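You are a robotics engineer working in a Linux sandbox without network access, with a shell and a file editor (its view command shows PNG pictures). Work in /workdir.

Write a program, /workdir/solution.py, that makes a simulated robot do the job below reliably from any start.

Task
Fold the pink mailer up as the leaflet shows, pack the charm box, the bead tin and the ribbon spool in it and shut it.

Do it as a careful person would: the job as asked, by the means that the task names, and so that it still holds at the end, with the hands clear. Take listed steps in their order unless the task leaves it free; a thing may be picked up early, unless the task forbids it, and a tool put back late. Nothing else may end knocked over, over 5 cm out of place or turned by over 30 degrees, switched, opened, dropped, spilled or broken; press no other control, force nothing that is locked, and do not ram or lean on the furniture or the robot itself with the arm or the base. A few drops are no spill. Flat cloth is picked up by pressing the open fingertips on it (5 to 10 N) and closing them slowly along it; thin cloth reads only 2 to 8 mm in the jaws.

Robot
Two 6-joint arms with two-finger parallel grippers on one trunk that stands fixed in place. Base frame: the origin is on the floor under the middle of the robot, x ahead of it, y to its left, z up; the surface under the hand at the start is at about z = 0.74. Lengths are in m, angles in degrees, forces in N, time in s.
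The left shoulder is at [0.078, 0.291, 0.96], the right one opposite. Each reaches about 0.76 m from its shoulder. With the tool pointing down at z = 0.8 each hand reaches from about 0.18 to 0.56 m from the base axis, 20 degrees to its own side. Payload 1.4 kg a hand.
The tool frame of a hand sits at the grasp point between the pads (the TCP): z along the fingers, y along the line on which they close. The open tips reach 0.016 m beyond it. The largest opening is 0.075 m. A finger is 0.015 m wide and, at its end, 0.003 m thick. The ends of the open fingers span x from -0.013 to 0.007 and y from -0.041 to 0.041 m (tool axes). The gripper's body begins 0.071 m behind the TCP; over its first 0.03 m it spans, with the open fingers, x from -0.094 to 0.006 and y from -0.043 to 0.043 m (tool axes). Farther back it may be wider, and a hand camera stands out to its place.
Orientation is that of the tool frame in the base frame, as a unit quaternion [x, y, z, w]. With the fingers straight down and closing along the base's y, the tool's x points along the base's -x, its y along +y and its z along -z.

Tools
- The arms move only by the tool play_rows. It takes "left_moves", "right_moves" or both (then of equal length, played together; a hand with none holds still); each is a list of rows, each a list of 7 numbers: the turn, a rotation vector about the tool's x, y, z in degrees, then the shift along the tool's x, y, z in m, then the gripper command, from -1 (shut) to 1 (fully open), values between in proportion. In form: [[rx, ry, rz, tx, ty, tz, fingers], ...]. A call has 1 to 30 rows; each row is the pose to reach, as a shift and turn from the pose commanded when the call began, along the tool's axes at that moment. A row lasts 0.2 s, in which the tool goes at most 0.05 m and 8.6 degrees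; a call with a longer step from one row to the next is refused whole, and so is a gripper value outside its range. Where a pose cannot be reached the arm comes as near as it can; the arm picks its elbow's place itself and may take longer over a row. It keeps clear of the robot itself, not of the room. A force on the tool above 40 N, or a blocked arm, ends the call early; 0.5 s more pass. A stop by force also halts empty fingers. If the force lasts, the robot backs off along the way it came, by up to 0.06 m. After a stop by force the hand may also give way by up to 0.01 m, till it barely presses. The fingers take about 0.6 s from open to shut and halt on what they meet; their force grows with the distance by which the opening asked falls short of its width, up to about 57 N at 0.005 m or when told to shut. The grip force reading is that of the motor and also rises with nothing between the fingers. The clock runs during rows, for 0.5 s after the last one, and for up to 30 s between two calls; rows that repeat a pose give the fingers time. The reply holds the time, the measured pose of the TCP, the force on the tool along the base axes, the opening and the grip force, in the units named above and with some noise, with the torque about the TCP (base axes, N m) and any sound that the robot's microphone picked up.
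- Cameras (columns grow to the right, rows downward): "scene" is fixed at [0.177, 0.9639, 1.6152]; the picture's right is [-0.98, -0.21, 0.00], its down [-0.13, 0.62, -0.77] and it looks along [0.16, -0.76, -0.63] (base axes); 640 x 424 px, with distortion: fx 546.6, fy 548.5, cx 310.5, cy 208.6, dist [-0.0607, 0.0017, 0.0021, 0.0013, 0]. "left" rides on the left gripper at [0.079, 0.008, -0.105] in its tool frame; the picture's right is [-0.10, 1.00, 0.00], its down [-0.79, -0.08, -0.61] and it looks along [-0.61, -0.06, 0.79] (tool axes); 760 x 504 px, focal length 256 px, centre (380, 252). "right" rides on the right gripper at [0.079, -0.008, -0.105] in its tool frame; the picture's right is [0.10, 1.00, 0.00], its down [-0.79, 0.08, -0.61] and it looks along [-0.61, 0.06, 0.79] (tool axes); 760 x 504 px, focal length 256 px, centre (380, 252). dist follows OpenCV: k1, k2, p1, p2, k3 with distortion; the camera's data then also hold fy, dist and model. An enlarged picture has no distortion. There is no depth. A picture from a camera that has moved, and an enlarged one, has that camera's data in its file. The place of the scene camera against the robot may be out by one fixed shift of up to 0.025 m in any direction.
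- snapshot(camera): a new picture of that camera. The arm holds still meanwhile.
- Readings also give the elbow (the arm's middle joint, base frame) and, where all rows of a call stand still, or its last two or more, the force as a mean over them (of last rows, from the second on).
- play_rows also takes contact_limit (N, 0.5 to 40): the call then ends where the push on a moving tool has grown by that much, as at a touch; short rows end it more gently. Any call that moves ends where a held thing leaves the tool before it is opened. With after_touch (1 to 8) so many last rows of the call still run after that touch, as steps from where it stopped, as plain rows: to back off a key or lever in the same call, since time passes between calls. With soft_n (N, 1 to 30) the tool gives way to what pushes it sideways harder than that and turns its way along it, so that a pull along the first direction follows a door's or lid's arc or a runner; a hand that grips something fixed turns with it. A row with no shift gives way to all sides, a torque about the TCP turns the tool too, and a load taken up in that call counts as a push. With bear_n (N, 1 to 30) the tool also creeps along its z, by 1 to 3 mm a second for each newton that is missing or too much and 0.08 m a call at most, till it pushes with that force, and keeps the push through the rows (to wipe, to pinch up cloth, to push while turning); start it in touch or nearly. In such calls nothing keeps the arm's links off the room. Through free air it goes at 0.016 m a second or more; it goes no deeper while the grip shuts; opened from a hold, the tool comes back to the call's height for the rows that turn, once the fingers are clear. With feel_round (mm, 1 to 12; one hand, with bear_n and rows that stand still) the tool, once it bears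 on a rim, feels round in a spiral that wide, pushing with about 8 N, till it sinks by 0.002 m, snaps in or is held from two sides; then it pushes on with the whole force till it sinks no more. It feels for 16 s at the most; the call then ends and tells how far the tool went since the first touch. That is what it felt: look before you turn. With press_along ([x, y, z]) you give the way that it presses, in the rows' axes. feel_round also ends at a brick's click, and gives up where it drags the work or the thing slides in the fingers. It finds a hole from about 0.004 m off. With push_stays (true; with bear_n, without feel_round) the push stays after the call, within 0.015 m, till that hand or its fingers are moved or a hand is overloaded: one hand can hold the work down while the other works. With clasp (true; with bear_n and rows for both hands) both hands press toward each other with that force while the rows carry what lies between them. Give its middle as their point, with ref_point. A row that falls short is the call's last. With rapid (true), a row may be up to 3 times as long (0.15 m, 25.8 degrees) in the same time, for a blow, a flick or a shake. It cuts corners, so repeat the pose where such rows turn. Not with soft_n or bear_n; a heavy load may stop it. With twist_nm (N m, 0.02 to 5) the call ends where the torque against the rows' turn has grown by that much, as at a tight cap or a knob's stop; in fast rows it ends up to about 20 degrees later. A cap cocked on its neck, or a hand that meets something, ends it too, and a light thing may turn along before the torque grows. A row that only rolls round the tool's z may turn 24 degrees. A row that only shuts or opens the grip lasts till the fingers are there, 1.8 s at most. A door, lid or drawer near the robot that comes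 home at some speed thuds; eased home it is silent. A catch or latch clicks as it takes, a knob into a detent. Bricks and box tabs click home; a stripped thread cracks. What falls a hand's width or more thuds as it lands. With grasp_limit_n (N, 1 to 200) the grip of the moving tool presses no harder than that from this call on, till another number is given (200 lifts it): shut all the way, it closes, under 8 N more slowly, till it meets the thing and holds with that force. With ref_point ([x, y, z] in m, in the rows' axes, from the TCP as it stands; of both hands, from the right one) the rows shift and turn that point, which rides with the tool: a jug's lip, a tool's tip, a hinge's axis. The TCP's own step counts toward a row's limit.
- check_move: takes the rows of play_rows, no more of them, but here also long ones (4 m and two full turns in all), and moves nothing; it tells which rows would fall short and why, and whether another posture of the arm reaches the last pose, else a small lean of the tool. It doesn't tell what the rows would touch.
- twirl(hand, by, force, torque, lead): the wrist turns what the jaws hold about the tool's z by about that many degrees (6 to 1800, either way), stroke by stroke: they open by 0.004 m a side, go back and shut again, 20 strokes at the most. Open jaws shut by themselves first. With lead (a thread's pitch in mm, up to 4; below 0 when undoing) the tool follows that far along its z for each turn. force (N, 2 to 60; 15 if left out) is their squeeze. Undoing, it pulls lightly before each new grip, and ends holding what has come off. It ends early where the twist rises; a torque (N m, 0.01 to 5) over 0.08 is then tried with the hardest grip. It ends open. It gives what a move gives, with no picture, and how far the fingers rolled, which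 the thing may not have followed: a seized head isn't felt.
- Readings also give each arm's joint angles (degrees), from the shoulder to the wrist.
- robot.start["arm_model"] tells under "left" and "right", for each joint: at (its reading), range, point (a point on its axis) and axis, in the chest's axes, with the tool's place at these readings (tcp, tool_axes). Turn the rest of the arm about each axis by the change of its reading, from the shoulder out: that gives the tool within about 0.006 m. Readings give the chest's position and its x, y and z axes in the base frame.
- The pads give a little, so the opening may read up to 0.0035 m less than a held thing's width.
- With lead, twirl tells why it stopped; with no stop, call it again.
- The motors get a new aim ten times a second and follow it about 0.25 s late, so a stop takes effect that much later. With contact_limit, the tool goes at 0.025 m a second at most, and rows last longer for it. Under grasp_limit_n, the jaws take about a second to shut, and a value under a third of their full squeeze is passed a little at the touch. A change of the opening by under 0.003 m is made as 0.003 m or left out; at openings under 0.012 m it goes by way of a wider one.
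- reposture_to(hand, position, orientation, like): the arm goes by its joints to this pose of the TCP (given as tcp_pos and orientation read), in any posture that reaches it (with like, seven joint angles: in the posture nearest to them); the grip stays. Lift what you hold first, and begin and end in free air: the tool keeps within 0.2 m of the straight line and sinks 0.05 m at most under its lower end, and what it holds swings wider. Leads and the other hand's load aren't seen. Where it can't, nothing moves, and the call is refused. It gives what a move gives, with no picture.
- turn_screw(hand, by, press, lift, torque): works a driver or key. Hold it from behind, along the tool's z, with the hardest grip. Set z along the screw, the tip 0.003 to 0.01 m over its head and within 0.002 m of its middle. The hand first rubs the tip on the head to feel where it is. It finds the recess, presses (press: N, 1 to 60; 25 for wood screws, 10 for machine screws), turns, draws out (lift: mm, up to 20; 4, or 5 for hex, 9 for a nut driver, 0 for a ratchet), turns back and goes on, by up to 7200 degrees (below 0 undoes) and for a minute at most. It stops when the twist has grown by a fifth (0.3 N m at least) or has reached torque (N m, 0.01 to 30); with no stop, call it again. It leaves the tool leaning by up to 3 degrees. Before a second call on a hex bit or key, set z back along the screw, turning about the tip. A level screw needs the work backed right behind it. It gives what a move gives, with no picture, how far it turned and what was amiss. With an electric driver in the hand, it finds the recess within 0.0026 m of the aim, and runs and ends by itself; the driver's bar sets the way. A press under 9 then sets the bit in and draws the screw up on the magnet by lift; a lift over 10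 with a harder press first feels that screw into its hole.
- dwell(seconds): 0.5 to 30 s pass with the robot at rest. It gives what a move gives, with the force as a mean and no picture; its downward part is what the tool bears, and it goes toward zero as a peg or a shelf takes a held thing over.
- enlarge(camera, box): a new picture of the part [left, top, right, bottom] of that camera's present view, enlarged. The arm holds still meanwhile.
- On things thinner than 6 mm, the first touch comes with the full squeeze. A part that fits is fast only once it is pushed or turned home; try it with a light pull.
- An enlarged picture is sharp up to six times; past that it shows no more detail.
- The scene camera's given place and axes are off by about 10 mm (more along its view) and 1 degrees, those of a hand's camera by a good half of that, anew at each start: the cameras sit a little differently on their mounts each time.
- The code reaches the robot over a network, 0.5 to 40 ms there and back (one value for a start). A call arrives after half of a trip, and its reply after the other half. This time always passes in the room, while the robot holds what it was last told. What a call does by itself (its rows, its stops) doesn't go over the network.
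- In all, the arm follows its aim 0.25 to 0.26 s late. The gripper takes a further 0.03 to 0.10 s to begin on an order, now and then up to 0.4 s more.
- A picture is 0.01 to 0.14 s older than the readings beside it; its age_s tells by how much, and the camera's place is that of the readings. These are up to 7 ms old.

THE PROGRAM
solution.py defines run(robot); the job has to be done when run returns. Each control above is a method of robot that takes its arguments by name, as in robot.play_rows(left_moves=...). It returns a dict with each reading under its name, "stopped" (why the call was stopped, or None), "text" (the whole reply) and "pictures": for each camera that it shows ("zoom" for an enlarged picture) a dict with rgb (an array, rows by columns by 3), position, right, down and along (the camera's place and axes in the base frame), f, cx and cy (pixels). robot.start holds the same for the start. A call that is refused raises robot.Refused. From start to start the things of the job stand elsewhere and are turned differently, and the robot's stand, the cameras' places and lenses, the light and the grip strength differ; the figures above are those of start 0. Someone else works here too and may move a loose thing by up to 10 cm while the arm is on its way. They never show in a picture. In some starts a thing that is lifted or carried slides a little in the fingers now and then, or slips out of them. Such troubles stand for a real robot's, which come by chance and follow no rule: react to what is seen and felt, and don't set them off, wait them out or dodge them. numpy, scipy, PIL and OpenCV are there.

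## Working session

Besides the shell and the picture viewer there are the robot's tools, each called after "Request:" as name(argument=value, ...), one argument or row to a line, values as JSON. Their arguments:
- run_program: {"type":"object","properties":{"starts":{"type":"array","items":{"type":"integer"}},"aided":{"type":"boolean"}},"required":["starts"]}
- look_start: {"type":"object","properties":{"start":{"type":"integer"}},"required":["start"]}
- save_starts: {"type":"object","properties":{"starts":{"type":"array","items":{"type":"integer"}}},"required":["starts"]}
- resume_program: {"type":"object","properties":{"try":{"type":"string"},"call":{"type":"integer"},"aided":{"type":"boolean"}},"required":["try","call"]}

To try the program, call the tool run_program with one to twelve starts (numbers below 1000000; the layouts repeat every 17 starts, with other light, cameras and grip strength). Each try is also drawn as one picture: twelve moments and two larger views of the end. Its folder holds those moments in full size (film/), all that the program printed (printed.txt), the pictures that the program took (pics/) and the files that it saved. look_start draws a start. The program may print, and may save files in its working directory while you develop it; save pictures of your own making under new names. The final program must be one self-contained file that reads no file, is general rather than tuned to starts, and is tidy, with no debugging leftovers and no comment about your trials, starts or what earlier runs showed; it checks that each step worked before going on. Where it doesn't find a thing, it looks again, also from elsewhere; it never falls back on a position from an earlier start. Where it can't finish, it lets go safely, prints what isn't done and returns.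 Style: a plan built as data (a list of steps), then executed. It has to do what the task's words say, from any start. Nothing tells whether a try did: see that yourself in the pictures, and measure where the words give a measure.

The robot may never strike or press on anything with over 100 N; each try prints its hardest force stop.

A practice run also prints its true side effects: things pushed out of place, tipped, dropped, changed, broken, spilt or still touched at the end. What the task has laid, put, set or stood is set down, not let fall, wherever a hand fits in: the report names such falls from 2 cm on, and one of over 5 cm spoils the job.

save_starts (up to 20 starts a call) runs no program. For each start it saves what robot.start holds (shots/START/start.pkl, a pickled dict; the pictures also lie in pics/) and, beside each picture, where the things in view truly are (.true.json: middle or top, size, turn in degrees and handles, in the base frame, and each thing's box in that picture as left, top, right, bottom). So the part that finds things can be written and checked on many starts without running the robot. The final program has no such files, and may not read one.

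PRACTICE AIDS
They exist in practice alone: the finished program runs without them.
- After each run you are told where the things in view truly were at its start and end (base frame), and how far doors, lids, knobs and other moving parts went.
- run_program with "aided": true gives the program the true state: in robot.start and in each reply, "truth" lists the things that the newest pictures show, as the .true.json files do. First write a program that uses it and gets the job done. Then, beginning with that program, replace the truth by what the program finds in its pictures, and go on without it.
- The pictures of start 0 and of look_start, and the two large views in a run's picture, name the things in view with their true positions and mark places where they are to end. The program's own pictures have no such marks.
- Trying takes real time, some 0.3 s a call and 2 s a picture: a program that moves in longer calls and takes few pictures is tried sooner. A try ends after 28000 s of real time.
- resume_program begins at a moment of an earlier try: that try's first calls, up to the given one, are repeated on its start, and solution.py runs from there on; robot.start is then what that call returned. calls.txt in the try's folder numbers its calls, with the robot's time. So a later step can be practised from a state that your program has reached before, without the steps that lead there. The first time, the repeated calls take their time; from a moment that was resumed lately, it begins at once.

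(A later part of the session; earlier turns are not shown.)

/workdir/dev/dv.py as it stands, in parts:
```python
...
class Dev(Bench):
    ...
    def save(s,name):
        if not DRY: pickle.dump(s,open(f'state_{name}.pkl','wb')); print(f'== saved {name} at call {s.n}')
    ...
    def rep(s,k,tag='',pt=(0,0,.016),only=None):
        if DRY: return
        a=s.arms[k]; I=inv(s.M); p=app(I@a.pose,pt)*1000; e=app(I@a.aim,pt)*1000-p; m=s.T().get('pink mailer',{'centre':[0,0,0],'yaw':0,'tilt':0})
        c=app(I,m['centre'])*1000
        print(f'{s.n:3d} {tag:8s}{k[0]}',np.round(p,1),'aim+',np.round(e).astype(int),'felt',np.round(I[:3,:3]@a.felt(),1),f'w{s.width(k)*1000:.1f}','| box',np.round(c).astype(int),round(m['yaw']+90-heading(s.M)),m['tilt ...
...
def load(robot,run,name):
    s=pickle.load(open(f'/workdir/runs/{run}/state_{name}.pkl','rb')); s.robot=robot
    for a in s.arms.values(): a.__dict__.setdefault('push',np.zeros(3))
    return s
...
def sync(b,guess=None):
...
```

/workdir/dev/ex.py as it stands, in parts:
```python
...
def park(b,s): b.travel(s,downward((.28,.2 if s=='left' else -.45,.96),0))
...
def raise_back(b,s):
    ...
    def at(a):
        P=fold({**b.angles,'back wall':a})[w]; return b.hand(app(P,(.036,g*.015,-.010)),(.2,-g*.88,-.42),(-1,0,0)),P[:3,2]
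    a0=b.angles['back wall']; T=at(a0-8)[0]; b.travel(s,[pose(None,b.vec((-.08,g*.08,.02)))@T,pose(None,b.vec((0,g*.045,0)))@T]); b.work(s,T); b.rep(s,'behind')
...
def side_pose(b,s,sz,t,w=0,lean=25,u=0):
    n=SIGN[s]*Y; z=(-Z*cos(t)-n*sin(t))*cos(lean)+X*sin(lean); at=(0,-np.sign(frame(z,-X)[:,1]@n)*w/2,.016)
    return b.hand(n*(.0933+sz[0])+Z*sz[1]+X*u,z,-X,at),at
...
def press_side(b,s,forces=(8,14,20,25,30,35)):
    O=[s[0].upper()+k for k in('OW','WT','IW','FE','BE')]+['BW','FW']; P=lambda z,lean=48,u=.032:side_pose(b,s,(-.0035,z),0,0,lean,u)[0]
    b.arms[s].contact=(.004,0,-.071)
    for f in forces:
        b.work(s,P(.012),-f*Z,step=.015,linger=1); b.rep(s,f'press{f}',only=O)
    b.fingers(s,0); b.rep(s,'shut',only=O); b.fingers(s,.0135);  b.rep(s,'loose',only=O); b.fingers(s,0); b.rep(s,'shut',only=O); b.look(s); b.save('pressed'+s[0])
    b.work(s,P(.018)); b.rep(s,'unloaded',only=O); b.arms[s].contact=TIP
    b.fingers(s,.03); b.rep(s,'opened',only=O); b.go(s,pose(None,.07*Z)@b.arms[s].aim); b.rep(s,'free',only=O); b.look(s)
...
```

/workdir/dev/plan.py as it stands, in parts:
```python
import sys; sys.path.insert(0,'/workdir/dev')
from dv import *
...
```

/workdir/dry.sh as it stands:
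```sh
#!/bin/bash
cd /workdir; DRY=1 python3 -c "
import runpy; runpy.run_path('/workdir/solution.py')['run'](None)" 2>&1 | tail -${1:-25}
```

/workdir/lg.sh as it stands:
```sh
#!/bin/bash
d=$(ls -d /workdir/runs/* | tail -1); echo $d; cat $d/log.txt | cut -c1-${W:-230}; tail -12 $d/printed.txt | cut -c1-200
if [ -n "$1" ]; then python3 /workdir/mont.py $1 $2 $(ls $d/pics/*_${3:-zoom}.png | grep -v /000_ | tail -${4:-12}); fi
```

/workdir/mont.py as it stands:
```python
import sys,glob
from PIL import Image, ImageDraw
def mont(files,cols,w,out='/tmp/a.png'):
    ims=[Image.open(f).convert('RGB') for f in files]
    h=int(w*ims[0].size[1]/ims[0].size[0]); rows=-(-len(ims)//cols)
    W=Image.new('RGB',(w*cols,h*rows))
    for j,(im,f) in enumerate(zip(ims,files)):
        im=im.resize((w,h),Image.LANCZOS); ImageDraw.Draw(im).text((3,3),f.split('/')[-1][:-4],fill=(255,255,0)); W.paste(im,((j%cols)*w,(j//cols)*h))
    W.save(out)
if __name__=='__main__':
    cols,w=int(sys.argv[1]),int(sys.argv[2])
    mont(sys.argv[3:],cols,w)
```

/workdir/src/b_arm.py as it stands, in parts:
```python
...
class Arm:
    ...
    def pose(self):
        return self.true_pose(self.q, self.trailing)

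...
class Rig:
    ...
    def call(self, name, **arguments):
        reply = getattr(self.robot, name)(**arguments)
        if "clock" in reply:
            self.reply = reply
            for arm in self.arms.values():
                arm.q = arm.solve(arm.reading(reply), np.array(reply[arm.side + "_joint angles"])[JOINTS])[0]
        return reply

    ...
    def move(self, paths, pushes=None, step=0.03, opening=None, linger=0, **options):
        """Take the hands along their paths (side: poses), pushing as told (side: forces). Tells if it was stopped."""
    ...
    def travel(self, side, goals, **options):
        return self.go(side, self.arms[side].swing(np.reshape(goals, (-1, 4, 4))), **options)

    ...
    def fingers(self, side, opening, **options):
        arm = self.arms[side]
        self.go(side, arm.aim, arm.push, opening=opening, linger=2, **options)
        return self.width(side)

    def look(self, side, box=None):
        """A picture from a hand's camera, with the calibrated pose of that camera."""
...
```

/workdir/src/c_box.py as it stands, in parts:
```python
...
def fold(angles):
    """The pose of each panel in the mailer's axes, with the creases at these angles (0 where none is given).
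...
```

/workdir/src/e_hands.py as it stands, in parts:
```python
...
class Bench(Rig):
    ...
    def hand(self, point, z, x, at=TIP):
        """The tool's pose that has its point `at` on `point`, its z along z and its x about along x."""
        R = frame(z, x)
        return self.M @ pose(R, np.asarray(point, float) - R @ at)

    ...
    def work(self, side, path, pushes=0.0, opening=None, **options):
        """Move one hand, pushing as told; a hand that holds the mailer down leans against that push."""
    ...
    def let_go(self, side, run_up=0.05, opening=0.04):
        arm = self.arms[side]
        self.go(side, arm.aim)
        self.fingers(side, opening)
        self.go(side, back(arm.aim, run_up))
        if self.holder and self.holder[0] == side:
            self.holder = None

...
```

```bash
cd /workdir; cat > solution.py <<'E'
import sys,time; sys.path.insert(0,'/workdir/dev')
from ex import *
@guarded
def run(robot):
    b=load(robot,'056_start3','pressedr'); b.call('dwell',seconds=0.5); s='right'; O=[s[0].upper()+k for k in('OW','WT','IW','FE','BE')]+['BW','FW']
    P=lambda z,lean=48,u=.032:side_pose(b,s,(-.0035,z),0,0,lean,u)[0]
    b.work(s,P(.018)); b.rep(s,'unloaded',only=O); H=b.arms[s].aim; M0=b.M
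    b.let_go('left',.07); park(b,'left'); sync(b); b.rep(s,'alone',only=O)
    b.fingers(s,0,grasp_limit_n=4); b.rep(s,'4N',only=O); print(b.reply['right_finger_force'])
    g=1; w='left lid wing'; k='left'
    def at(a):
        P=fold({**b.angles,'back wall':a})[w]; return b.hand(app(P,(.030,g*.025,-.010)),(.2,-g*.88,-.42),(-1,0,0)),P[:3,2]
    a0=b.angles['back wall']; T=at(a0-8)[0]; b.travel(k,[pose(None,b.vec((-.08,g*.08,.02)))@T,pose(None,b.vec((0,g*.045,0)))@T],opening=0); b.work(k,T); b.rep(k,'behind')
    for a in (88,94,100):
        T,D=at(a); b.work(k,T,1.2*D,step=.015,linger=1); b.rep(k,f'p{a}',only=O+['LLW','LID'])
    b.save('bwpushed')
    for f in (5,10,15,20,26):
        b.go(s,pose(None,-.005*Z)@H,-f*Z,step=.015,linger=1); b.rep(s,f'press{f}',only=O)
    b.fingers(s,0,grasp_limit_n=200); b.rep(s,'shut',only=O); b.fingers(s,.0135);  b.rep(s,'loose',only=O); b.fingers(s,0); b.rep(s,'shut',only=O); b.save('pressed')
    b.go(s,H); b.fingers(s,.03); b.rep(s,'opened',only=O); b.go(s,pose(None,.07*Z)@b.arms[s].aim); b.rep(s,'free',only=O); b.look(s)
E
./dry.sh
```

```text
51.8
   dry 523 line [18] plateR:6@158r0
   dry 525 line [19] plateR:6@158r0
   dry 527 line [19] plateR:5@158r0
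   dry 529 line [19] plateR:5@158r0
```

Request:
resume_program(
  try="056_start3",
  call=490,
  aided=true,
)

```text
start 3: the program ran to its end; ended at 515 s after 46 calls; force stops 0; side effects: order box right side is still touched; order box right inner is still touched; order box front is still touched; picture: runs/057_start3/film.png
truly, at the start (base frame, m): pink mailer middle [0.344, -0.135, 0.741], turned -83.0 degrees; charm box middle [0.335, 0.172, 0.752], turned -99.0 degrees; pink mailer inside top [0.348, -0.134, 0.743], turned -83.0 degrees; bead tin middle [0.422, 0.152, 0.752], turned -113.0 degrees; ribbon spool middle [0.51, 0.132, 0.752], turned -88.0 degrees; pink mailer front wall middle [0.255, -0.146, 0.741], turned to 0.0 degrees (shut 90.0, open 0.0); order tray middle [0.422, 0.152, 0.744], turned -103.0 degrees; pink mailer left outer wall middle [0.329, -0.01, 0.741], turned to -0.0 degrees (shut 90.0, open 0.0); pink mailer left front ear middle [0.242, -0.03, 0.741], turned to -0.0 degrees (shut 90.0, open 0.0); pink mailer back wall middle [0.434, -0.123, 0.741], turned to -0.0 degrees (shut 90.0, open 0.0); pink mailer left inner wall middle [0.321, 0.058, 0.741], turned to 0.0 degrees (shut 90.0, open 0.0); pink mailer right outer wall middle [0.36, -0.259, 0.741], turned to -0.0 degrees (shut 90.0, open 0.0); pink mailer right front ear middle [0.27, -0.261, 0.741], turned to -0.0 degrees (shut 90.0, open 0.0); pink mailer left wall top middle [0.325, 0.024, 0.741], turned to 0.0 degrees (shut 90.0, open 0.0); pink mailer left back ear middle [0.419, -0.008, 0.741], turned to 0.0 degrees (shut 90.0, open 0.0); pink mailer right back ear middle [0.447, -0.239, 0.741], turned to 0.0 degrees (shut 90.0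, open 0.0)
truly, at the end (base frame, m): pink mailer middle [0.413, -0.172, 0.788], turned -90.0 degrees; charm box middle [0.335, 0.172, 0.752], turned -99.0 degrees; pink mailer inside top [0.418, -0.172, 0.789], turned -90.0 degrees; bead tin middle [0.422, 0.152, 0.752], turned -113.0 degrees; pink mailer right inner wall middle [0.42, -0.241, 0.841], turned to 108.7 degrees (shut 90.0, open 0.0); pink mailer right outer wall middle [0.419, -0.259, 0.836], turned to 89.0 degrees (shut 90.0, open 0.0); pink mailer right front ear middle [0.384, -0.254, 0.843], turned to 89.9 degrees (shut 90.0, open 0.0); pink mailer right wall top middle [0.425, -0.251, 0.869], turned to 48.0 degrees (shut 90.0, open 0.0); pink mailer right back ear middle [0.456, -0.256, 0.831], turned to 89.3 degrees (shut 90.0, open 0.0); pink mailer left back ear middle [0.456, -0.084, 0.799], turned to 100.5 degrees (shut 90.0, open 0.0); pink mailer left lid wing middle [0.528, -0.052, 0.862], turned to 1.3 degrees (shut 90.0, open 0.0); pink mailer left outer wall middle [0.414, -0.049, 0.766], turned to 1.4 degrees (shut 90.0, open 0.0); pink mailer left wall top middle [0.414, -0.015, 0.76], turned to 0.2 degrees (shut 90.0, open 0.0); pink mailer left front ear middle [0.384, -0.078, 0.81], turned to 91.4 degrees (shut 90.0, open 0.0); pink mailer front wall middle [0.358, -0.165, 0.829], turned to 84.3 degrees (shut 90.0, open 0.0); pink mailer left inner wall middle [0.414, 0.019, 0.755], turned to 0.1 degrees (shut 90.0, open 0.0)
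truly, parts that move: pink mailer front wall turns from 90 (shut) to 0 (open) degrees: 0 at the start, 0 to 91.6 on the way, 84.3 at the end; pink mailer left outer wall turns from 90 (shut) to 0 (open) degrees: -0 at the start, -0 to 2.7 on the way, 1.4 at the end; pink mailer left front ear turns from 90 (shut) to 0 (open) degrees: -0 at the start, -0 to 100.9 on the way, 91.4 at the end; pink mailer back wall turns from 90 (shut) to 0 (open) degrees: -0 at the start, -0 to 82.3 on the way, 82 at the end; pink mailer left inner wall turns from 90 (shut) to 0 (open) degrees: 0 at the start, 0 to 0.1 on the way, 0.1 at the end; pink mailer right outer wall turns from 90 (shut) to 0 (open) degrees: -0 at the start, -0 to 90.8 on the way, 89 at the end; pink mailer right front ear turns from 90 (shut) to 0 (open) degrees: -0 at the start, -0 to 102.5 on the way, 89.9 at the end; pink mailer left wall top turns from 90 (shut) to 0 (open) degrees: 0 at the start, -0.1 to 0.2 on the way, 0.2 at the end
```

```bash
cd /workdir; ./lg.sh
```

```text
/workdir/runs/057_start3
493 unloadedr [28.2 -87.4 15.8] aim+ [4 -2 2] felt [2.7 0.2 -4.1] w9.0 | box [23 9 1] 5 0 BW=82 FW=89 RBE=90 RFE=90 RIW=120 ROW=90 RWT=60
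501 alone   r [2.7 -90.2 16.1] aim+ [2 1 2] felt [0.4 0.4 1.1] w8.4 | box [5 6 2] 0 0 BW=82 FW=89 RBE=90 RFE=90 RIW=120 ROW=90 RWT=60
503 4N      r [2.7 -91 16.1] aim+ [2 1 2] felt [0 0.6 1.5] w9.0 | box [6 4 2] -1 0 BW=82 FW=89 RBE=90 RFE=90 RIW=119 ROW=90 RWT=60
6.1
507 behind  l [99.2 114.4 76.2] aim+ [1 -2 3] felt [1.1 -0.8 1.1] w0.0 | box [6 4 2] -1 0 BW=82 FW=89 LBE=101 LID=-22 RBE=90 RFE=90 RIW=119 ROW=90 RWT=60
509 p88     l [73.5 111.4 79.5] aim+ [7 1 7] felt [0.2 0.4 1.3] w0.0 | box [6 4 2] -1 0 BW=82 FW=89 LLW=1 RBE=90 RFE=90 RIW=119 ROW=90 RWT=60
511 p94     l [63.5 111.5 82.5] aim+ [8 1 6] felt [0.2 0.4 1] w0.0 | box [7 4 2] -1 0 BW=82 FW=89 LLW=1 RBE=90 RFE=90 RIW=119 ROW=90 RWT=60
513 p100    l [53.2 111.6 82.5] aim+ [9 1 6] felt [0.5 0.1 0.6] w0.0 | box [7 4 2] -1 0 BW=82 FW=89 LLW=1 RBE=90 RFE=90 RIW=119 ROW=90 RWT=60
== saved bwpushed at call 513
515 press5  r [5.6 -91.2 15.2] aim+ [-1 2 -2] felt [0.9 0.8 -5.5] w9.0 | box [10 4 2] -1 1 BW=82 FW=89 RBE=90 RFE=90 RIW=119 ROW=90 RWT=61
517 press10 r [4.8 -91.3 14.7] aim+ [0 2 -2] felt [0.9 0.8 -11.5] w9.0 | box [10 4 3] -1 1 BW=82 FW=89 RBE=90 RFE=90 RIW=119 ROW=90 RWT=61
519 press15 r [4.4 -91.7 13.9] aim+ [0 2 -1] felt [0.4 0.8 -16.1] w9.0 | box [10 4 3] -1 1 BW=82 FW=89 RBE=90 RFE=90 RIW=119 ROW=90 RWT=61
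521 press20 r [2.3 -92.3 11.6] aim+ [2 3 1] felt [-0.4 0.8 -18.7] w9.0 | box [10 4 3] -1 1 BW=82 FW=89 RBE=90 RFE=90 RIW=119 ROW=90 RWT=61
523 press26 r [1.7 -92.3 10.7] aim+ [3 3 2] felt [-0.6 0.7 -19.7] w9.0 | box [10 5 3] -1 1 BW=82 FW=89 RBE=90 RFE=90 RIW=119 ROW=90 RWT=61
525 shut    r [1.8 -92.2 10.8] aim+ [2 2 2] felt [-0.6 0.7 -19.7] w8.4 | box [10 4 3] -1 1 BW=82 FW=89 RBE=90 RFE=90 RIW=119 ROW=90 RWT=61
527 loose   r [3 -90.5 11.5] aim+ [1 1 1] felt [-1.6 0.1 -19.1] w13.4 | box [9 5 2] 0 0 BW=82 FW=88 RBE=90 RFE=90 RIW=119 ROW=90 RWT=56
529 shut    r [2.9 -92.2 11.3] aim+ [1 2 1] felt [-1.3 0.7 -19.9] w8.4 | box [10 4 2] -1 0 BW=82 FW=88 RBE=90 RFE=90 RIW=121 ROW=90 RWT=58
== saved pressed at call 529
533 opened  r [6.4 -91.2 18.6] aim+ [-2 1 -1] felt [-2.3 0.3 4.4] w28.0 | box [9 -5 2] -1 0 BW=82 FW=88 RBE=89 RFE=90 RIW=111 ROW=89 RWT=50
535 free    r [1.2 -90.9 85.8] aim+ [3 1 2] felt [2.6 0.5 -1.4] w28.3 | box [1 -10 48] 0 15 FW=84 RBE=89 RFE=90 RIW=109 ROW=89 RWT=48
```

```bash
cd /workdir; cat > solution.py <<'E'
import sys,time; sys.path.insert(0,'/workdir/dev')
from ex import *
@guarded
def run(robot):
    b=load(robot,'056_start3','pressedr'); b.call('dwell',seconds=0.5); s='right'; O=[s[0].upper()+k for k in('OW','WT','IW','FE','BE')]+['BW','FW']
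    P=lambda z,lean=48,u=.032:side_pose(b,s,(-.0035,z),0,0,lean,u)[0]
    b.work(s,P(.018)); b.rep(s,'unloaded',only=O); H=b.arms[s].aim; M0=b.M
    b.let_go('left',.07); park(b,'left'); sync(b); b.rep(s,'alone',only=O)
    b.fingers(s,0,grasp_limit_n=3); b.rep(s,'4N',only=O); print(b.reply['right_finger_force']); b.save('alone')
    k='left'; S=lambda u,v=.078,z=.042:b.hand((u,v,z),(.15,-.85,-.5),(-1,0,0),(.007,0,.016))
    b.travel(k,[S(.04,.19,.12),S(.083,.12,.06)],opening=0); b.work(k,S(.08),linger=1); b.rep(k,'behind')
    for f in (2,4,6):
        b.move({k:S(.063),s:H},{k:b.vec(-f*X),s:b.vec(f*X)},step=.015,linger=1); b.rep(k,f'p{f}',only=O+['LLW','LID'])
    b.save('bwpushed')
    for f in (5,10,15,20,26):
        b.go(s,pose(None,-.007*Z)@H,-f*Z+b.vec(6*X),step=.015,linger=1); b.rep(s,f'press{f}',only=O)
    b.fingers(s,0,grasp_limit_n=200); b.rep(s,'shut',only=O); b.fingers(s,.0135);  b.rep(s,'loose',only=O); b.fingers(s,0); b.rep(s,'shut',only=O); b.save('pressed')
    b.go(k,S(.08)); b.go(s,H); b.fingers(s,.045); b.rep(s,'opened',only=O); b.look(s)
E
./dry.sh
```

```text
51.8
```

Request:
resume_program(
  try="056_start3",
  call=490,
  aided=true,
)

```text
start 3: the program ran to its end; ended at 514 s after 46 calls; force stops 1, the hardest at 43 N; side effects: order box right side is still touched; order box right inner is still touched; picture: runs/058_start3/film.png
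truly, at the start (base frame, m): pink mailer middle [0.344, -0.135, 0.741], turned -83.0 degrees; charm box middle [0.335, 0.172, 0.752], turned -99.0 degrees; pink mailer inside top [0.348, -0.134, 0.743], turned -83.0 degrees; bead tin middle [0.422, 0.152, 0.752], turned -113.0 degrees; ribbon spool middle [0.51, 0.132, 0.752], turned -88.0 degrees; pink mailer front wall middle [0.255, -0.146, 0.741], turned to 0.0 degrees (shut 90.0, open 0.0); order tray middle [0.422, 0.152, 0.744], turned -103.0 degrees; pink mailer left outer wall middle [0.329, -0.01, 0.741], turned to -0.0 degrees (shut 90.0, open 0.0); pink mailer left front ear middle [0.242, -0.03, 0.741], turned to -0.0 degrees (shut 90.0, open 0.0); pink mailer back wall middle [0.434, -0.123, 0.741], turned to -0.0 degrees (shut 90.0, open 0.0); pink mailer left inner wall middle [0.321, 0.058, 0.741], turned to 0.0 degrees (shut 90.0, open 0.0); pink mailer right outer wall middle [0.36, -0.259, 0.741], turned to -0.0 degrees (shut 90.0, open 0.0); pink mailer right front ear middle [0.27, -0.261, 0.741], turned to -0.0 degrees (shut 90.0, open 0.0); pink mailer left wall top middle [0.325, 0.024, 0.741], turned to 0.0 degrees (shut 90.0, open 0.0); pink mailer left back ear middle [0.419, -0.008, 0.741], turned to 0.0 degrees (shut 90.0, open 0.0); pink mailer right back ear middle [0.447, -0.239, 0.741], turned to 0.0 degrees (shut 90.0, open 0.0)
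truly, at the end (base frame, m): pink mailer middle [0.415, -0.173, 0.741], turned -88.0 degrees; charm box middle [0.335, 0.172, 0.752], turned -99.0 degrees; bead tin middle [0.422, 0.152, 0.752], turned -113.0 degrees; ribbon spool middle [0.51, 0.132, 0.752], turned -88.0 degrees; pink mailer right inner wall middle [0.417, -0.245, 0.786], turned to 98.7 degrees (shut 90.0, open 0.0); pink mailer right outer wall middle [0.418, -0.268, 0.773], turned to 86.6 degrees (shut 90.0, open 0.0); pink mailer right front ear middle [0.384, -0.264, 0.773], turned to 89.6 degrees (shut 90.0, open 0.0); pink mailer right wall top middle [0.418, -0.267, 0.807], turned to 45.0 degrees (shut 90.0, open 0.0); pink mailer right back ear middle [0.452, -0.262, 0.773], turned to 89.4 degrees (shut 90.0, open 0.0); pink mailer left lid wing middle [0.501, -0.065, 0.856], turned to -0.3 degrees (shut 90.0, open 0.0); pink mailer left back ear middle [0.448, -0.087, 0.773], turned to 100.6 degrees (shut 90.0, open 0.0); pink mailer front wall middle [0.355, -0.175, 0.773], turned to 87.8 degrees (shut 90.0, open 0.0); pink mailer back wall middle [0.476, -0.171, 0.773], turned to 86.7 degrees (shut 90.0, open 0.0); pink mailer left outer wall middle [0.412, -0.048, 0.742], turned to 0.0 degrees (shut 90.0, open 0.0); pink mailer left wall top middle [0.411, -0.013, 0.742], turned to -0.1 degrees (shut 90.0, open 0.0); pink mailer right lid wing middle [0.507, -0.276, 0.856], turned to 0.1 degrees (shut 90.0, open 0.0)
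truly, parts that move: pink mailer front wall turns from 90 (shut) to 0 (open) degrees: 0 at the start, 0 to 89 on the way, 87.8 at the end; pink mailer left outer wall turns from 90 (shut) to 0 (open) degrees: -0 at the start, -0 to 0.6 on the way, 0 at the end; pink mailer left front ear turns from 90 (shut) to 0 (open) degrees: -0 at the start, -0 to 100.6 on the way, 91.6 at the end; pink mailer back wall turns from 90 (shut) to 0 (open) degrees: -0 at the start, -0 to 90.8 on the way, 86.7 at the end; pink mailer left inner wall turns from 90 (shut) to 0 (open) degrees: 0 at the start, 0 to 0.1 on the way, 0.1 at the end; pink mailer right outer wall turns from 90 (shut) to 0 (open) degrees: -0 at the start, -0 to 90.4 on the way, 86.6 at the end; pink mailer right front ear turns from 90 (shut) to 0 (open) degrees: -0 at the start, -0 to 90 on the way, 89.6 at the end; pink mailer left wall top turns from 90 (shut) to 0 (open) degrees: 0 at the start, -0.1 to 0 on the way, -0.1 at the end
```

```bash
cd /workdir; ./lg.sh
```

```text
/workdir/runs/058_start3
493 unloadedr [28.3 -87.3 15.9] aim+ [4 -2 2] felt [2.7 0.2 -4.1] w9.0 | box [23 9 1] 5 0 BW=82 FW=89 RBE=90 RFE=90 RIW=120 ROW=90 RWT=60
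501 alone   r [2.4 -90 16.2] aim+ [2 0 2] felt [1 0.4 -0.3] w8.4 | box [5 6 2] 0 0 BW=82 FW=89 RBE=90 RFE=90 RIW=120 ROW=90 RWT=60
503 4N      r [2.4 -91.3 16.1] aim+ [2 2 2] felt [-0 0.6 1.6] w9.0 | box [6 4 2] -1 0 BW=82 FW=89 RBE=90 RFE=90 RIW=119 ROW=90 RWT=60
6.8
== saved alone at call 503
507 behind  l [85.8 81.2 41.7] aim+ [1 -2 1] felt [1.2 -1 1.2] w0.0 | box [6 4 2] -1 0 BW=82 FW=89 LBE=101 LFE=92 LID=-22 RBE=90 RFE=90 RIW=119 ROW=90 RWT=60
509 p2      l [67.1 83.4 35.6] aim+ [3 -4 7] felt [-1.2 -1.4 -0] w0.0 | box [3 3 3] 2 0 BW=82 FW=89 LLW=-0 LID=-22 RBE=90 RFE=90 RIW=119 ROW=90 RWT=60
511 p4      l [63.8 83.2 35.7] aim+ [6 -4 7] felt [-3.4 -0.8 -0.3] w0.0 | box [1 2 3] 3 0 BW=82 FW=89 LLW=-1 LID=-22 RBE=90 RFE=90 RIW=119 ROW=90 RWT=61
513 p6      l [61.4 83 36.4] aim+ [8 -4 6] felt [-4.9 -1 -0.4] w0.0 | box [1 2 3] 4 0 BW=82 FW=89 LLW=-2 LID=-22 RBE=90 RFE=90 RIW=119 ROW=90 RWT=61
== saved bwpushed at call 513
515 press5  r [10.8 -91.4 17.1] aim+ [-6 2 -6] felt [5.6 1.2 -5.6] w11.8 | box [4 3 3] 5 1 BW=82 FW=89 RBE=90 RFE=90 RIW=119 ROW=90 RWT=61
517 press10 r [10.8 -92.4 16.8] aim+ [-6 3 -6] felt [5 1.4 -9.9] w11.8 | box [4 3 3] 5 1 BW=82 FW=89 RBE=90 RFE=90 RIW=119 ROW=90 RWT=61
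519 press15 r [10.4 -92.3 16] aim+ [-6 3 -5] felt [4.8 1.4 -14.7] w11.8 | box [4 3 3] 5 1 BW=82 FW=89 RBE=90 RFE=90 RIW=119 ROW=90 RWT=61
521 press20 r [10.1 -93.6 15.4] aim+ [-6 4 -5] felt [3.7 1.6 -18.9] w11.8 | box [4 3 3] 5 1 BW=82 FW=89 RBE=90 RFE=90 RIW=119 ROW=90 RWT=61
523 press26 r [7.5 -92.8 12.2] aim+ [-3 3 -1] felt [3.5 1.2 -23.8] w11.8 | box [4 3 3] 5 1 BW=82 FW=89 RBE=90 RFE=90 RIW=119 ROW=90 RWT=61
525 shut    r [7 -91.3 11.2] aim+ [-3 2 0] felt [3.8 1.1 -23.9] w9.2 | box [6 4 2] 4 0 BW=82 FW=89 RBE=90 RFE=90 RIW=119 ROW=90 RWT=61
    ! 527 stopped in row 3 (right hand): the force on the tool passed its limit at 43 N (the readings are from after the stop); the commanded pose is now the measured one
527 loose   r [15.4 -91.8 20.1] aim+ [0 0 0] felt [0 0 0] w13.4 | box [8 2 2] 4 0 BW=91 FW=88 RBE=90 RFE=90 RIW=119 ROW=90 RWT=58
529 shut    r [14.4 -91.7 19.1] aim+ [1 0 1] felt [1.8 0.7 -2.1] w9.0 | box [9 3 2] 3 0 BW=91 FW=88 RBE=90 RFE=90 RIW=120 ROW=90 RWT=59
== saved pressed at call 529
535 opened  r [2.1 -90.8 15.4] aim+ [2 1 2] felt [-0.6 -0.3 2.7] w44.8 | box [4 -11 1] 2 0 BW=87 FW=88 RBE=89 RFE=90 RIW=99 ROW=87 RWT=45
```

```bash
cd /workdir; cat > solution.py <<'E'
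import sys,time; sys.path.insert(0,'/workdir/dev')
from ex import *
@guarded
def run(robot):
    b=load(robot,'058_start3','pressed'); b.call('dwell',seconds=0.5); s='right'; O=[s[0].upper()+k for k in('OW','WT','IW','FE','BE')]+['BW','FW']
    H=b.arms[s].pose; b.move({'left':b.arms['left'].aim,s:H},{'left':b.vec(-1.5*X),s:b.vec(1.5*X)}); b.rep(s,'start',only=O)
    b.fingers(s,.0125); b.rep(s,'loose',only=O)
    for f in (5,10,14,18,22):
        b.go(s,pose(None,-(.002+f*.0004)*Z)@H,-f*Z+b.vec(1.5*X),step=.015,linger=3); b.rep(s,f'press{f}',only=O)
    b.call('dwell',seconds=4); b.rep(s,'dwell',only=O)
    b.fingers(s,.0095); b.rep(s,'9.5',only=O); b.fingers(s,.0135);  b.rep(s,'loose',only=O); b.fingers(s,0); b.rep(s,'shut',only=O); b.save('pressed')
    b.go(s,H); b.fingers(s,.045); b.rep(s,'opened',only=O); b.look(s)
E
./dry.sh
```

```text
(no output)
```

Request:
resume_program(
  try="058_start3",
  call=529,
  aided=true,
)

```text
start 3: the program ran to its end; ended at 533 s after 27 calls; force stops 2, the hardest at 43 N; side effects: order box right inner is still touched; order box front is still touched; picture: runs/059_start3/film.png
truly, at the start (base frame, m): pink mailer middle [0.344, -0.135, 0.741], turned -83.0 degrees; charm box middle [0.335, 0.172, 0.752], turned -99.0 degrees; pink mailer inside top [0.348, -0.134, 0.743], turned -83.0 degrees; bead tin middle [0.422, 0.152, 0.752], turned -113.0 degrees; ribbon spool middle [0.51, 0.132, 0.752], turned -88.0 degrees; pink mailer front wall middle [0.255, -0.146, 0.741], turned to 0.0 degrees (shut 90.0, open 0.0); order tray middle [0.422, 0.152, 0.744], turned -103.0 degrees; pink mailer left outer wall middle [0.329, -0.01, 0.741], turned to -0.0 degrees (shut 90.0, open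 0.0); pink mailer left front ear middle [0.242, -0.03, 0.741], turned to -0.0 degrees (shut 90.0, open 0.0); pink mailer back wall middle [0.434, -0.123, 0.741], turned to -0.0 degrees (shut 90.0, open 0.0); pink mailer left inner wall middle [0.321, 0.058, 0.741], turned to 0.0 degrees (shut 90.0, open 0.0); pink mailer right outer wall middle [0.36, -0.259, 0.741], turned to -0.0 degrees (shut 90.0, open 0.0); pink mailer right front ear middle [0.27, -0.261, 0.741], turned to -0.0 degrees (shut 90.0, open 0.0); pink mailer left wall top middle [0.325, 0.024, 0.741], turned to 0.0 degrees (shut 90.0, open 0.0); pink mailer left back ear middle [0.419, -0.008, 0.741], turned to 0.0 degrees (shut 90.0, open 0.0); pink mailer right back ear middle [0.447, -0.239, 0.741], turned to 0.0 degrees (shut 90.0, open 0.0)
truly, at the end (base frame, m): pink mailer middle [0.428, -0.167, 0.741], turned -89.0 degrees; charm box middle [0.335, 0.172, 0.752], turned -99.0 degrees; pink mailer inside top [0.432, -0.167, 0.743], turned -89.0 degrees; bead tin middle [0.422, 0.152, 0.752], turned -113.0 degrees; ribbon spool middle [0.51, 0.132, 0.752], turned -88.0 degrees; pink mailer right outer wall middle [0.429, -0.261, 0.773], turned to 88.3 degrees (shut 90.0, open 0.0); pink mailer right inner wall middle [0.428, -0.241, 0.782], turned to 99.6 degrees (shut 90.0, open 0.0); pink mailer right front ear middle [0.394, -0.257, 0.773], turned to 89.9 degrees (shut 90.0, open 0.0); pink mailer right wall top middle [0.429, -0.259, 0.807], turned to 51.8 degrees (shut 90.0, open 0.0); pink mailer left back ear middle [0.464, -0.081, 0.775], turned to 100.4 degrees (shut 90.0, open 0.0); pink mailer right back ear middle [0.466, -0.257, 0.775], turned to 89.2 degrees (shut 90.0,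 open 0.0); pink mailer left lid wing middle [0.524, -0.06, 0.854], turned to 0.0 degrees (shut 90.0, open 0.0); pink mailer left outer wall middle [0.426, -0.042, 0.742], turned to 0.0 degrees (shut 90.0, open 0.0); pink mailer left wall top middle [0.426, -0.007, 0.742], turned to -0.1 degrees (shut 90.0, open 0.0); pink mailer front wall middle [0.367, -0.167, 0.773], turned to 87.1 degrees (shut 90.0, open 0.0); pink mailer left front ear middle [0.392, -0.078, 0.773], turned to 91.6 degrees (shut 90.0, open 0.0)
truly, parts that move: pink mailer front wall turns from 90 (shut) to 0 (open) degrees: 0 at the start, 0 to 89.2 on the way, 87.1 at the end; pink mailer left outer wall turns from 90 (shut) to 0 (open) degrees: -0 at the start, -0 to 0.6 on the way, 0 at the end; pink mailer left front ear turns from 90 (shut) to 0 (open) degrees: -0 at the start, -0 to 100.6 on the way, 91.6 at the end; pink mailer back wall turns from 90 (shut) to 0 (open) degrees: -0 at the start, -0 to 90.8 on the way, 82 at the end; pink mailer left inner wall turns from 90 (shut) to 0 (open) degrees: 0 at the start, 0 to 0.1 on the way, 0.1 at the end; pink mailer right outer wall turns from 90 (shut) to 0 (open) degrees: -0 at the start, -0 to 90.4 on the way, 88.3 at the end; pink mailer right front ear turns from 90 (shut) to 0 (open) degrees: -0 at the start, -0 to 90.3 on the way, 89.9 at the end; pink mailer left wall top turns from 90 (shut) to 0 (open) degrees: 0 at the start, -0.1 to 0 on the way, -0.1 at the end
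```

```bash
cd /workdir; ./lg.sh
```

```text
/workdir/runs/059_start3
532 start   r [14.3 -91 18.9] aim+ [0 -1 0] felt [2.2 -0 -0.9] w8.7 | box [9 4 2] 3 0 BW=91 FW=88 RBE=90 RFE=90 RIW=120 ROW=90 RWT=59
534 loose   r [14.6 -91.4 19] aim+ [0 0 0] felt [1.6 0.1 -0.2] w12.9 | box [9 2 1] 3 0 BW=90 FW=88 RBE=90 RFE=90 RIW=120 ROW=90 RWT=56
536 press5  r [20.1 -91.9 19.6] aim+ [-6 0 -5] felt [1.4 0.5 -6.8] w10.9 | box [15 2 2] 3 0 BW=85 FW=88 RBE=90 RFE=90 RIW=120 ROW=90 RWT=58
538 press10 r [20.3 -93.1 18.8] aim+ [-6 1 -6] felt [1.8 0.9 -11.9] w10.9 | box [15 2 1] 3 0 BW=85 FW=88 RBE=90 RFE=90 RIW=120 ROW=90 RWT=58
540 press14 r [20.2 -92.6 17.9] aim+ [-6 1 -7] felt [2.7 0.8 -16.9] w14.0 | box [15 2 1] 3 0 BW=82 FW=88 RBE=90 RFE=90 RIW=116 ROW=90 RWT=59
542 press18 r [17.8 -93 14.2] aim+ [-3 1 -5] felt [3.6 1 -21.6] w14.0 | box [15 2 1] 3 0 BW=82 FW=88 RBE=90 RFE=90 RIW=115 ROW=90 RWT=60
544 press22 r [17.4 -94.7 13] aim+ [-3 3 -5] felt [4.4 1.6 -26.8] w11.2 | box [15 2 1] 3 0 BW=82 FW=89 RBE=90 RFE=90 RIW=116 ROW=90 RWT=63
545 dwell   r [18.5 -94.6 13.6] aim+ [-4 3 -6] felt [4.2 1.5 -27.8] w11.2 | box [15 2 1] 3 0 BW=83 FW=89 RBE=90 RFE=90 RIW=110 ROW=90 RWT=69
    ! 547 stopped in row 3 (right hand): the force on the tool passed its limit at 40 N (the readings are from after the stop); the commanded pose is now the measured one
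547 9.5     r [26.7 -92.4 23.3] aim+ [0 0 0] felt [0 0 0] w19.3 | box [18 -1 1] 3 0 BW=82 FW=88 RBE=90 RFE=90 RIW=109 ROW=90 RWT=60
549 loose   r [26.3 -93.4 22.9] aim+ [0 1 0] felt [-0.1 0.2 0.5] w13.7 | box [20 0 1] 2 0 BW=82 FW=88 RBE=90 RFE=90 RIW=115 ROW=90 RWT=60
551 shut    r [26.4 -92.9 23.1] aim+ [0 0 0] felt [-0.2 0 0.7] w8.7 | box [20 2 1] 2 0 BW=82 FW=88 RBE=90 RFE=90 RIW=119 ROW=90 RWT=61
== saved pressed at call 551
555 opened  r [15.1 -90.1 18.9] aim+ [-1 -2 0] felt [-1.1 -0.8 1.8] w45.4 | box [16 -5 1] 1 0 BW=82 FW=87 RBE=89 RFE=90 RIW=100 ROW=88 RWT=52
```

```bash
cd /workdir; cat > solution.py <<'E'
import sys,time; sys.path.insert(0,'/workdir/dev')
from ex import *
@guarded
def run(robot):
    b=load(robot,'058_start3','alone'); b.call('dwell',seconds=0.5); sync(b); s='right'; O=[s[0].upper()+k for k in('OW','WT','IW','FE','BE')]+['BW','FW']
    H=b.arms[s].aim
    k='left'; S=lambda u,v=.062,z=.042:b.hand((u,v,z),(.05,-.87,-.48),(-1,0,0),(.007,0,.016))
    b.travel(k,[S(.04,.19,.12),S(.08,.12,.06)],opening=0); b.work(k,S(.075),linger=1); b.rep(k,'behind')
    b.fingers(s,.016,grasp_limit_n=200); b.rep(s,'loose',only=O)
    b.go(s,pose(None,-.003*Z)@H,-4*Z,step=.01); b.rep(s,'touch',only=O)
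    b.go(k,S(.06),b.vec(-1.5*X),step=.015,linger=1); b.rep(k,'p',only=O)
    b.go(s,pose(None,-.003*Z)@H,-1*Z,step=.01,linger=1); b.rep(s,'light',only=O); b.rep(k,'p',only=O); b.save('bwpushed')
    for f in (5,10,14,18,21):
        b.go(s,pose(None,-(.003+f*.0003)*Z)@H,-f*Z,step=.015,linger=3); b.rep(s,f'press{f}',only=O)
    b.call('dwell',seconds=4); b.rep(s,'dwell',only=O); b.rep(k,'p',only=O); b.save('pressed')
    b.fingers(s,.0125); b.rep(s,'12.5',only=O); b.fingers(s,0); b.rep(s,'shut',only=O)
    b.go(s,H); b.fingers(s,.045); b.rep(s,'opened',only=O); b.look(s)
E
./dry.sh
```

```text
   dry 526 line [14] plateR:8@158r0
   dry 529 line [16] plateR:8@158r0
   dry 531 line [16] plateR:7@158r0
```

Request:
resume_program(
  try="058_start3",
  call=503,
  aided=true,
)

```text
start 3: the program ran to its end; ended at 521 s after 33 calls; force stops 0; side effects: order box right side is still touched; order box right inner is still touched; order box back is still touched; picture: runs/060_start3/film.png
truly, at the start (base frame, m): pink mailer middle [0.344, -0.135, 0.741], turned -83.0 degrees; charm box middle [0.335, 0.172, 0.752], turned -99.0 degrees; pink mailer inside top [0.348, -0.134, 0.743], turned -83.0 degrees; bead tin middle [0.422, 0.152, 0.752], turned -113.0 degrees; ribbon spool middle [0.51, 0.132, 0.752], turned -88.0 degrees; pink mailer front wall middle [0.255, -0.146, 0.741], turned to 0.0 degrees (shut 90.0, open 0.0); order tray middle [0.422, 0.152, 0.744], turned -103.0 degrees; pink mailer left outer wall middle [0.329, -0.01, 0.741], turned to -0.0 degrees (shut 90.0, open 0.0); pink mailer left front ear middle [0.242, -0.03, 0.741], turned to -0.0 degrees (shut 90.0, open 0.0); pink mailer back wall middle [0.434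, -0.123, 0.741], turned to -0.0 degrees (shut 90.0, open 0.0); pink mailer left inner wall middle [0.321, 0.058, 0.741], turned to 0.0 degrees (shut 90.0, open 0.0); pink mailer right outer wall middle [0.36, -0.259, 0.741], turned to -0.0 degrees (shut 90.0, open 0.0); pink mailer right front ear middle [0.27, -0.261, 0.741], turned to -0.0 degrees (shut 90.0, open 0.0); pink mailer left wall top middle [0.325, 0.024, 0.741], turned to 0.0 degrees (shut 90.0, open 0.0); pink mailer left back ear middle [0.419, -0.008, 0.741], turned to 0.0 degrees (shut 90.0, open 0.0); pink mailer right back ear middle [0.447, -0.239, 0.741], turned to 0.0 degrees (shut 90.0, open 0.0)
truly, at the end (base frame, m): pink mailer middle [0.418, -0.18, 0.742], turned -90.0 degrees; charm box middle [0.335, 0.172, 0.752], turned -99.0 degrees; pink mailer inside top [0.422, -0.18, 0.743], turned -90.0 degrees; bead tin middle [0.422, 0.152, 0.752], turned -113.0 degrees; ribbon spool middle [0.51, 0.132, 0.752], turned -88.0 degrees; pink mailer right inner wall middle [0.418, -0.252, 0.785], turned to 101.3 degrees (shut 90.0, open 0.0); pink mailer right outer wall middle [0.417, -0.275, 0.773], turned to 87.2 degrees (shut 90.0, open 0.0); pink mailer right front ear middle [0.383, -0.269, 0.773], turned to 90.0 degrees (shut 90.0, open 0.0); pink mailer left back ear middle [0.451, -0.095, 0.771], turned to 100.5 degrees (shut 90.0, open 0.0); pink mailer right back ear middle [0.45, -0.27, 0.771], turned to 89.9 degrees (shut 90.0, open 0.0); pink mailer right wall top middle [0.417, -0.274, 0.807], turned to 43.0 degrees (shut 90.0, open 0.0); pink mailer left lid wing middle [0.498, -0.075, 0.858], turned to -1.4 degrees (shut 90.0, open 0.0); pink mailer left outer wall middle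 [0.419, -0.055, 0.742], turned to 0.0 degrees (shut 90.0, open 0.0); pink mailer front wall middle [0.358, -0.179, 0.773], turned to 87.5 degrees (shut 90.0, open 0.0); pink mailer back wall middle [0.476, -0.18, 0.773], turned to 91.2 degrees (shut 90.0, open 0.0); pink mailer left front ear middle [0.384, -0.09, 0.773], turned to 91.6 degrees (shut 90.0, open 0.0)
truly, parts that move: pink mailer front wall turns from 90 (shut) to 0 (open) degrees: 0 at the start, 0 to 89 on the way, 87.5 at the end; pink mailer left outer wall turns from 90 (shut) to 0 (open) degrees: -0 at the start, -0 to 0.6 on the way, 0 at the end; pink mailer left front ear turns from 90 (shut) to 0 (open) degrees: -0 at the start, -0 to 100.6 on the way, 91.6 at the end; pink mailer back wall turns from 90 (shut) to 0 (open) degrees: -0 at the start, -0 to 91.4 on the way, 91.2 at the end; pink mailer left inner wall turns from 90 (shut) to 0 (open) degrees: 0 at the start, 0 to 0.1 on the way, 0.1 at the end; pink mailer right outer wall turns from 90 (shut) to 0 (open) degrees: -0 at the start, -0 to 90.4 on the way, 87.2 at the end; pink mailer right front ear turns from 90 (shut) to 0 (open) degrees: -0 at the start, -0 to 90.8 on the way, 90 at the end; pink mailer left wall top turns from 90 (shut) to 0 (open) degrees: 0 at the start, 0 to 0 on the way, -0 at the end
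```

```bash
cd /workdir; ./lg.sh
```

```text
/workdir/runs/060_start3
508 behind  l [90 70.7 45.8] aim+ [-8 -8 -4] felt [0.6 -3.5 -0.3] w0.0 | box [9 -2 2] -2 0 BW=82 FW=89 LBE=101 LFE=92 LLW=2 LID=-22 RBE=90 RFE=90 RIW=119 ROW=90 RWT=60
510 loose   r [2.7 -94.6 15.8] aim+ [2 6 2] felt [-2.1 1.3 4.9] w16.5 | box [9 -5 1] -2 0 BW=83 FW=88 RBE=90 RFE=91 RIW=117 ROW=90 RWT=55
512 touch   r [4.6 -95.3 15.3] aim+ [0 7 -1] felt [-1.3 1.7 -1] w15.7 | box [11 -5 1] -2 0 BW=84 FW=88 RBE=90 RFE=90 RIW=117 ROW=90 RWT=56
514 p       l [74 68.2 40.6] aim+ [-7 -6 2] felt [-1.6 -2.2 -0.8] w0.0 | box [11 -5 1] -2 0 BW=91 FW=88 RBE=90 RFE=90 RIW=118 ROW=90 RWT=56
516 light   r [5.3 -95.3 15.7] aim+ [-1 7 -1] felt [-1.8 1.8 1.9] w16.0 | box [11 -5 1] -2 0 BW=91 FW=88 RBE=90 RFE=90 RIW=118 ROW=90 RWT=56
516 p       l [74 68.3 40.6] aim+ [-7 -6 2] felt [-1.6 -2.2 -0.8] w0.0 | box [11 -5 1] -2 0 BW=91 FW=88 RBE=90 RFE=90 RIW=118 ROW=90 RWT=56
== saved bwpushed at call 516
518 press5  r [4.9 -95 15.3] aim+ [0 6 -2] felt [0 1.9 -4.7] w16.0 | box [11 -5 1] -2 0 BW=91 FW=88 RBE=90 RFE=90 RIW=117 ROW=90 RWT=56
520 press10 r [4.8 -95.7 14.7] aim+ [0 7 -3] felt [0.8 2.2 -10.6] w16.0 | box [11 -5 2] -2 0 BW=91 FW=88 RBE=90 RFE=90 RIW=117 ROW=90 RWT=56
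522 press14 r [4.5 -95.3 14.1] aim+ [0 7 -4] felt [1.9 2.2 -16.7] w16.0 | box [11 -5 1] -2 0 BW=91 FW=88 RBE=90 RFE=90 RIW=117 ROW=90 RWT=56
524 press18 r [1.7 -96.1 10.2] aim+ [3 7 -1] felt [1.5 2.2 -20.1] w16.0 | box [11 -5 1] -2 0 BW=91 FW=88 RBE=90 RFE=90 RIW=117 ROW=90 RWT=56
526 press21 r [1.6 -96.4 9.4] aim+ [3 8 -1] felt [1.5 2.3 -23.6] w16.0 | box [11 -5 1] -2 0 BW=91 FW=88 RBE=90 RFE=90 RIW=117 ROW=90 RWT=56
527 dwell   r [1.7 -96.4 9.4] aim+ [3 8 -1] felt [1.3 2.2 -23.3] w16.0 | box [11 -5 1] -2 0 BW=91 FW=88 RBE=90 RFE=90 RIW=117 ROW=90 RWT=56
527 p       l [74.2 68.6 40.3] aim+ [-7 -6 2] felt [-1.8 -1.9 -0.6] w0.0 | box [11 -5 1] -2 0 BW=91 FW=88 RBE=90 RFE=90 RIW=117 ROW=90 RWT=56
== saved pressed at call 527
529 12.5    r [1.4 -97.2 9.5] aim+ [3 9 -1] felt [1.8 2.5 -23.6] w13.7 | box [11 -5 1] -2 0 BW=91 FW=88 RBE=90 RFE=90 RIW=119 ROW=90 RWT=56
531 shut    r [1.9 -98.7 9.9] aim+ [2 10 -2] felt [1 2.9 -22.8] w8.4 | box [11 -4 1] -2 0 BW=91 FW=88 RBE=90 RFE=90 RIW=122 ROW=90 RWT=58
535 opened  r [5.1 -94.6 18.3] aim+ [-1 6 -1] felt [-0.8 1.7 1.6] w44.8 | box [6 -17 2] 1 0 BW=91 FW=88 RBE=90 RFE=90 RIW=101 ROW=87 RWT=43
```

```bash
cd /workdir; cat > solution.py <<'E'
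import sys,time; sys.path.insert(0,'/workdir/dev')
from ex import *
@guarded
def run(robot):
    b=load(robot,'060_start3','bwpushed'); b.call('dwell',seconds=0.5); sync(b); s='right'; k='left'; O=[s[0].upper()+k for k in('OW','WT','IW','FE','BE')]+['BW','FW']
    P=lambda z,w,lean=48,u=.036:side_pose(b,s,(.001-w/2,z),0,0,lean,u)[0]
    b.fingers(s,.022); b.rep(s,'loose',only=O)
    b.go(s,[P(.026,.022,48,.015),P(.026,.022)],step=.015); b.rep(s,'moved',only=O)
    b.go(s,P(.016,.022),step=.01); b.rep(s,'touch',only=O); b.save('touch')
    for f in (5,10,14,18,21):
        b.go(s,P(.015-f*.0004,.022),-f*Z,step=.015,linger=3); b.rep(s,f'press{f}',only=O)
    b.call('dwell',seconds=4); b.rep(s,'dwell',only=O); b.rep(k,'p',only=O); b.save('pressed')
    for w in (.016,.0125,0):
        b.go(s,P(.007,max(w,.01)),-20*Z,opening=w,linger=3); b.rep(s,f'{w}',only=O)
    b.go(s,P(.016,.01)); b.fingers(s,.045); b.rep(s,'opened',only=O); b.look(s)
E
./dry.sh
```

```text
(no output)
```

Request:
resume_program(
  try="060_start3",
  call=516,
  aided=true,
)

```text
start 3: the program ran to its end; ended at 528 s after 29 calls; force stops 2, the hardest at 42 N; side effects: order box right inner is still touched; order box front is still touched; order box right side is still touched; picture: runs/061_start3/film.png
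truly, at the start (base frame, m): pink mailer middle [0.344, -0.135, 0.741], turned -83.0 degrees; charm box middle [0.335, 0.172, 0.752], turned -99.0 degrees; pink mailer inside top [0.348, -0.134, 0.743], turned -83.0 degrees; bead tin middle [0.422, 0.152, 0.752], turned -113.0 degrees; ribbon spool middle [0.51, 0.132, 0.752], turned -88.0 degrees; pink mailer front wall middle [0.255, -0.146, 0.741], turned to 0.0 degrees (shut 90.0, open 0.0); order tray middle [0.422, 0.152, 0.744], turned -103.0 degrees; pink mailer left outer wall middle [0.329, -0.01, 0.741], turned to -0.0 degrees (shut 90.0, open 0.0); pink mailer left front ear middle [0.242, -0.03, 0.741], turned to -0.0 degrees (shut 90.0, open 0.0); pink mailer back wall middle [0.434, -0.123, 0.741], turned to -0.0 degrees (shut 90.0, open 0.0); pink mailer left inner wall middle [0.321, 0.058, 0.741], turned to 0.0 degrees (shut 90.0, open 0.0); pink mailer right outer wall middle [0.36, -0.259, 0.741], turned to -0.0 degrees (shut 90.0, open 0.0); pink mailer right front ear middle [0.27, -0.261, 0.741], turned to -0.0 degrees (shut 90.0, open 0.0); pink mailer left wall top middle [0.325, 0.024, 0.741], turned to 0.0 degrees (shut 90.0, open 0.0); pink mailer left back ear middle [0.419, -0.008, 0.741], turned to 0.0 degrees (shut 90.0, open 0.0); pink mailer right back ear middle [0.447, -0.239, 0.741], turned to 0.0 degrees (shut 90.0, open 0.0)
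truly, at the end (base frame, m): pink mailer middle [0.449, -0.181, 0.741], turned -88.0 degrees; charm box middle [0.335, 0.172, 0.752], turned -99.0 degrees; pink mailer inside top [0.453, -0.181, 0.743], turned -88.0 degrees; bead tin middle [0.422, 0.152, 0.752], turned -113.0 degrees; ribbon spool middle [0.51, 0.132, 0.752], turned -88.0 degrees; pink mailer right inner wall middle [0.451, -0.255, 0.784], turned to 100.4 degrees (shut 90.0, open 0.0); pink mailer right outer wall middle [0.452, -0.276, 0.773], turned to 87.1 degrees (shut 90.0, open 0.0); pink mailer right front ear middle [0.418, -0.272, 0.773], turned to 89.9 degrees (shut 90.0, open 0.0); pink mailer left back ear middle [0.481, -0.095, 0.773], turned to 100.5 degrees (shut 90.0, open 0.0); pink mailer right wall top middle [0.452, -0.275, 0.807], turned to 46.1 degrees (shut 90.0, open 0.0); pink mailer right back ear middle [0.487, -0.27, 0.773], turned to 89.7 degrees (shut 90.0, open 0.0); pink mailer left lid wing middle [0.534, -0.073, 0.856], turned to -1.1 degrees (shut 90.0, open 0.0); pink mailer left outer wall middle [0.444, -0.056, 0.742], turned to 0.0 degrees (shut 90.0, open 0.0); pink mailer front wall middle [0.388, -0.184, 0.773], turned to 87.3 degrees (shut 90.0, open 0.0); pink mailer left wall top middle [0.443, -0.022, 0.742], turned to -0.1 degrees (shut 90.0, open 0.0); pink mailer left front ear middle [0.412, -0.093, 0.773], turned to 91.6 degrees (shut 90.0, open 0.0)
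truly, parts that move: pink mailer front wall turns from 90 (shut) to 0 (open) degrees: 0 at the start, 0 to 88.9 on the way, 87.3 at the end; pink mailer left outer wall turns from 90 (shut) to 0 (open) degrees: -0 at the start, -0 to 0.5 on the way, 0 at the end; pink mailer left front ear turns from 90 (shut) to 0 (open) degrees: -0 at the start, -0 to 91.6 on the way, 91.6 at the end; pink mailer back wall turns from 90 (shut) to 0 (open) degrees: -0 at the start, -0 to 91.4 on the way, 91.2 at the end; pink mailer left inner wall turns from 90 (shut) to 0 (open) degrees: 0 at the start, 0 to 0 on the way, 0 at the end; pink mailer right outer wall turns from 90 (shut) to 0 (open) degrees: -0 at the start, -0 to 90.4 on the way, 87.1 at the end; pink mailer right front ear turns from 90 (shut) to 0 (open) degrees: -0 at the start, -0 to 90.8 on the way, 89.9 at the end; pink mailer left wall top turns from 90 (shut) to 0 (open) degrees: 0 at the start, -0.1 to 0 on the way, -0.1 at the end
```

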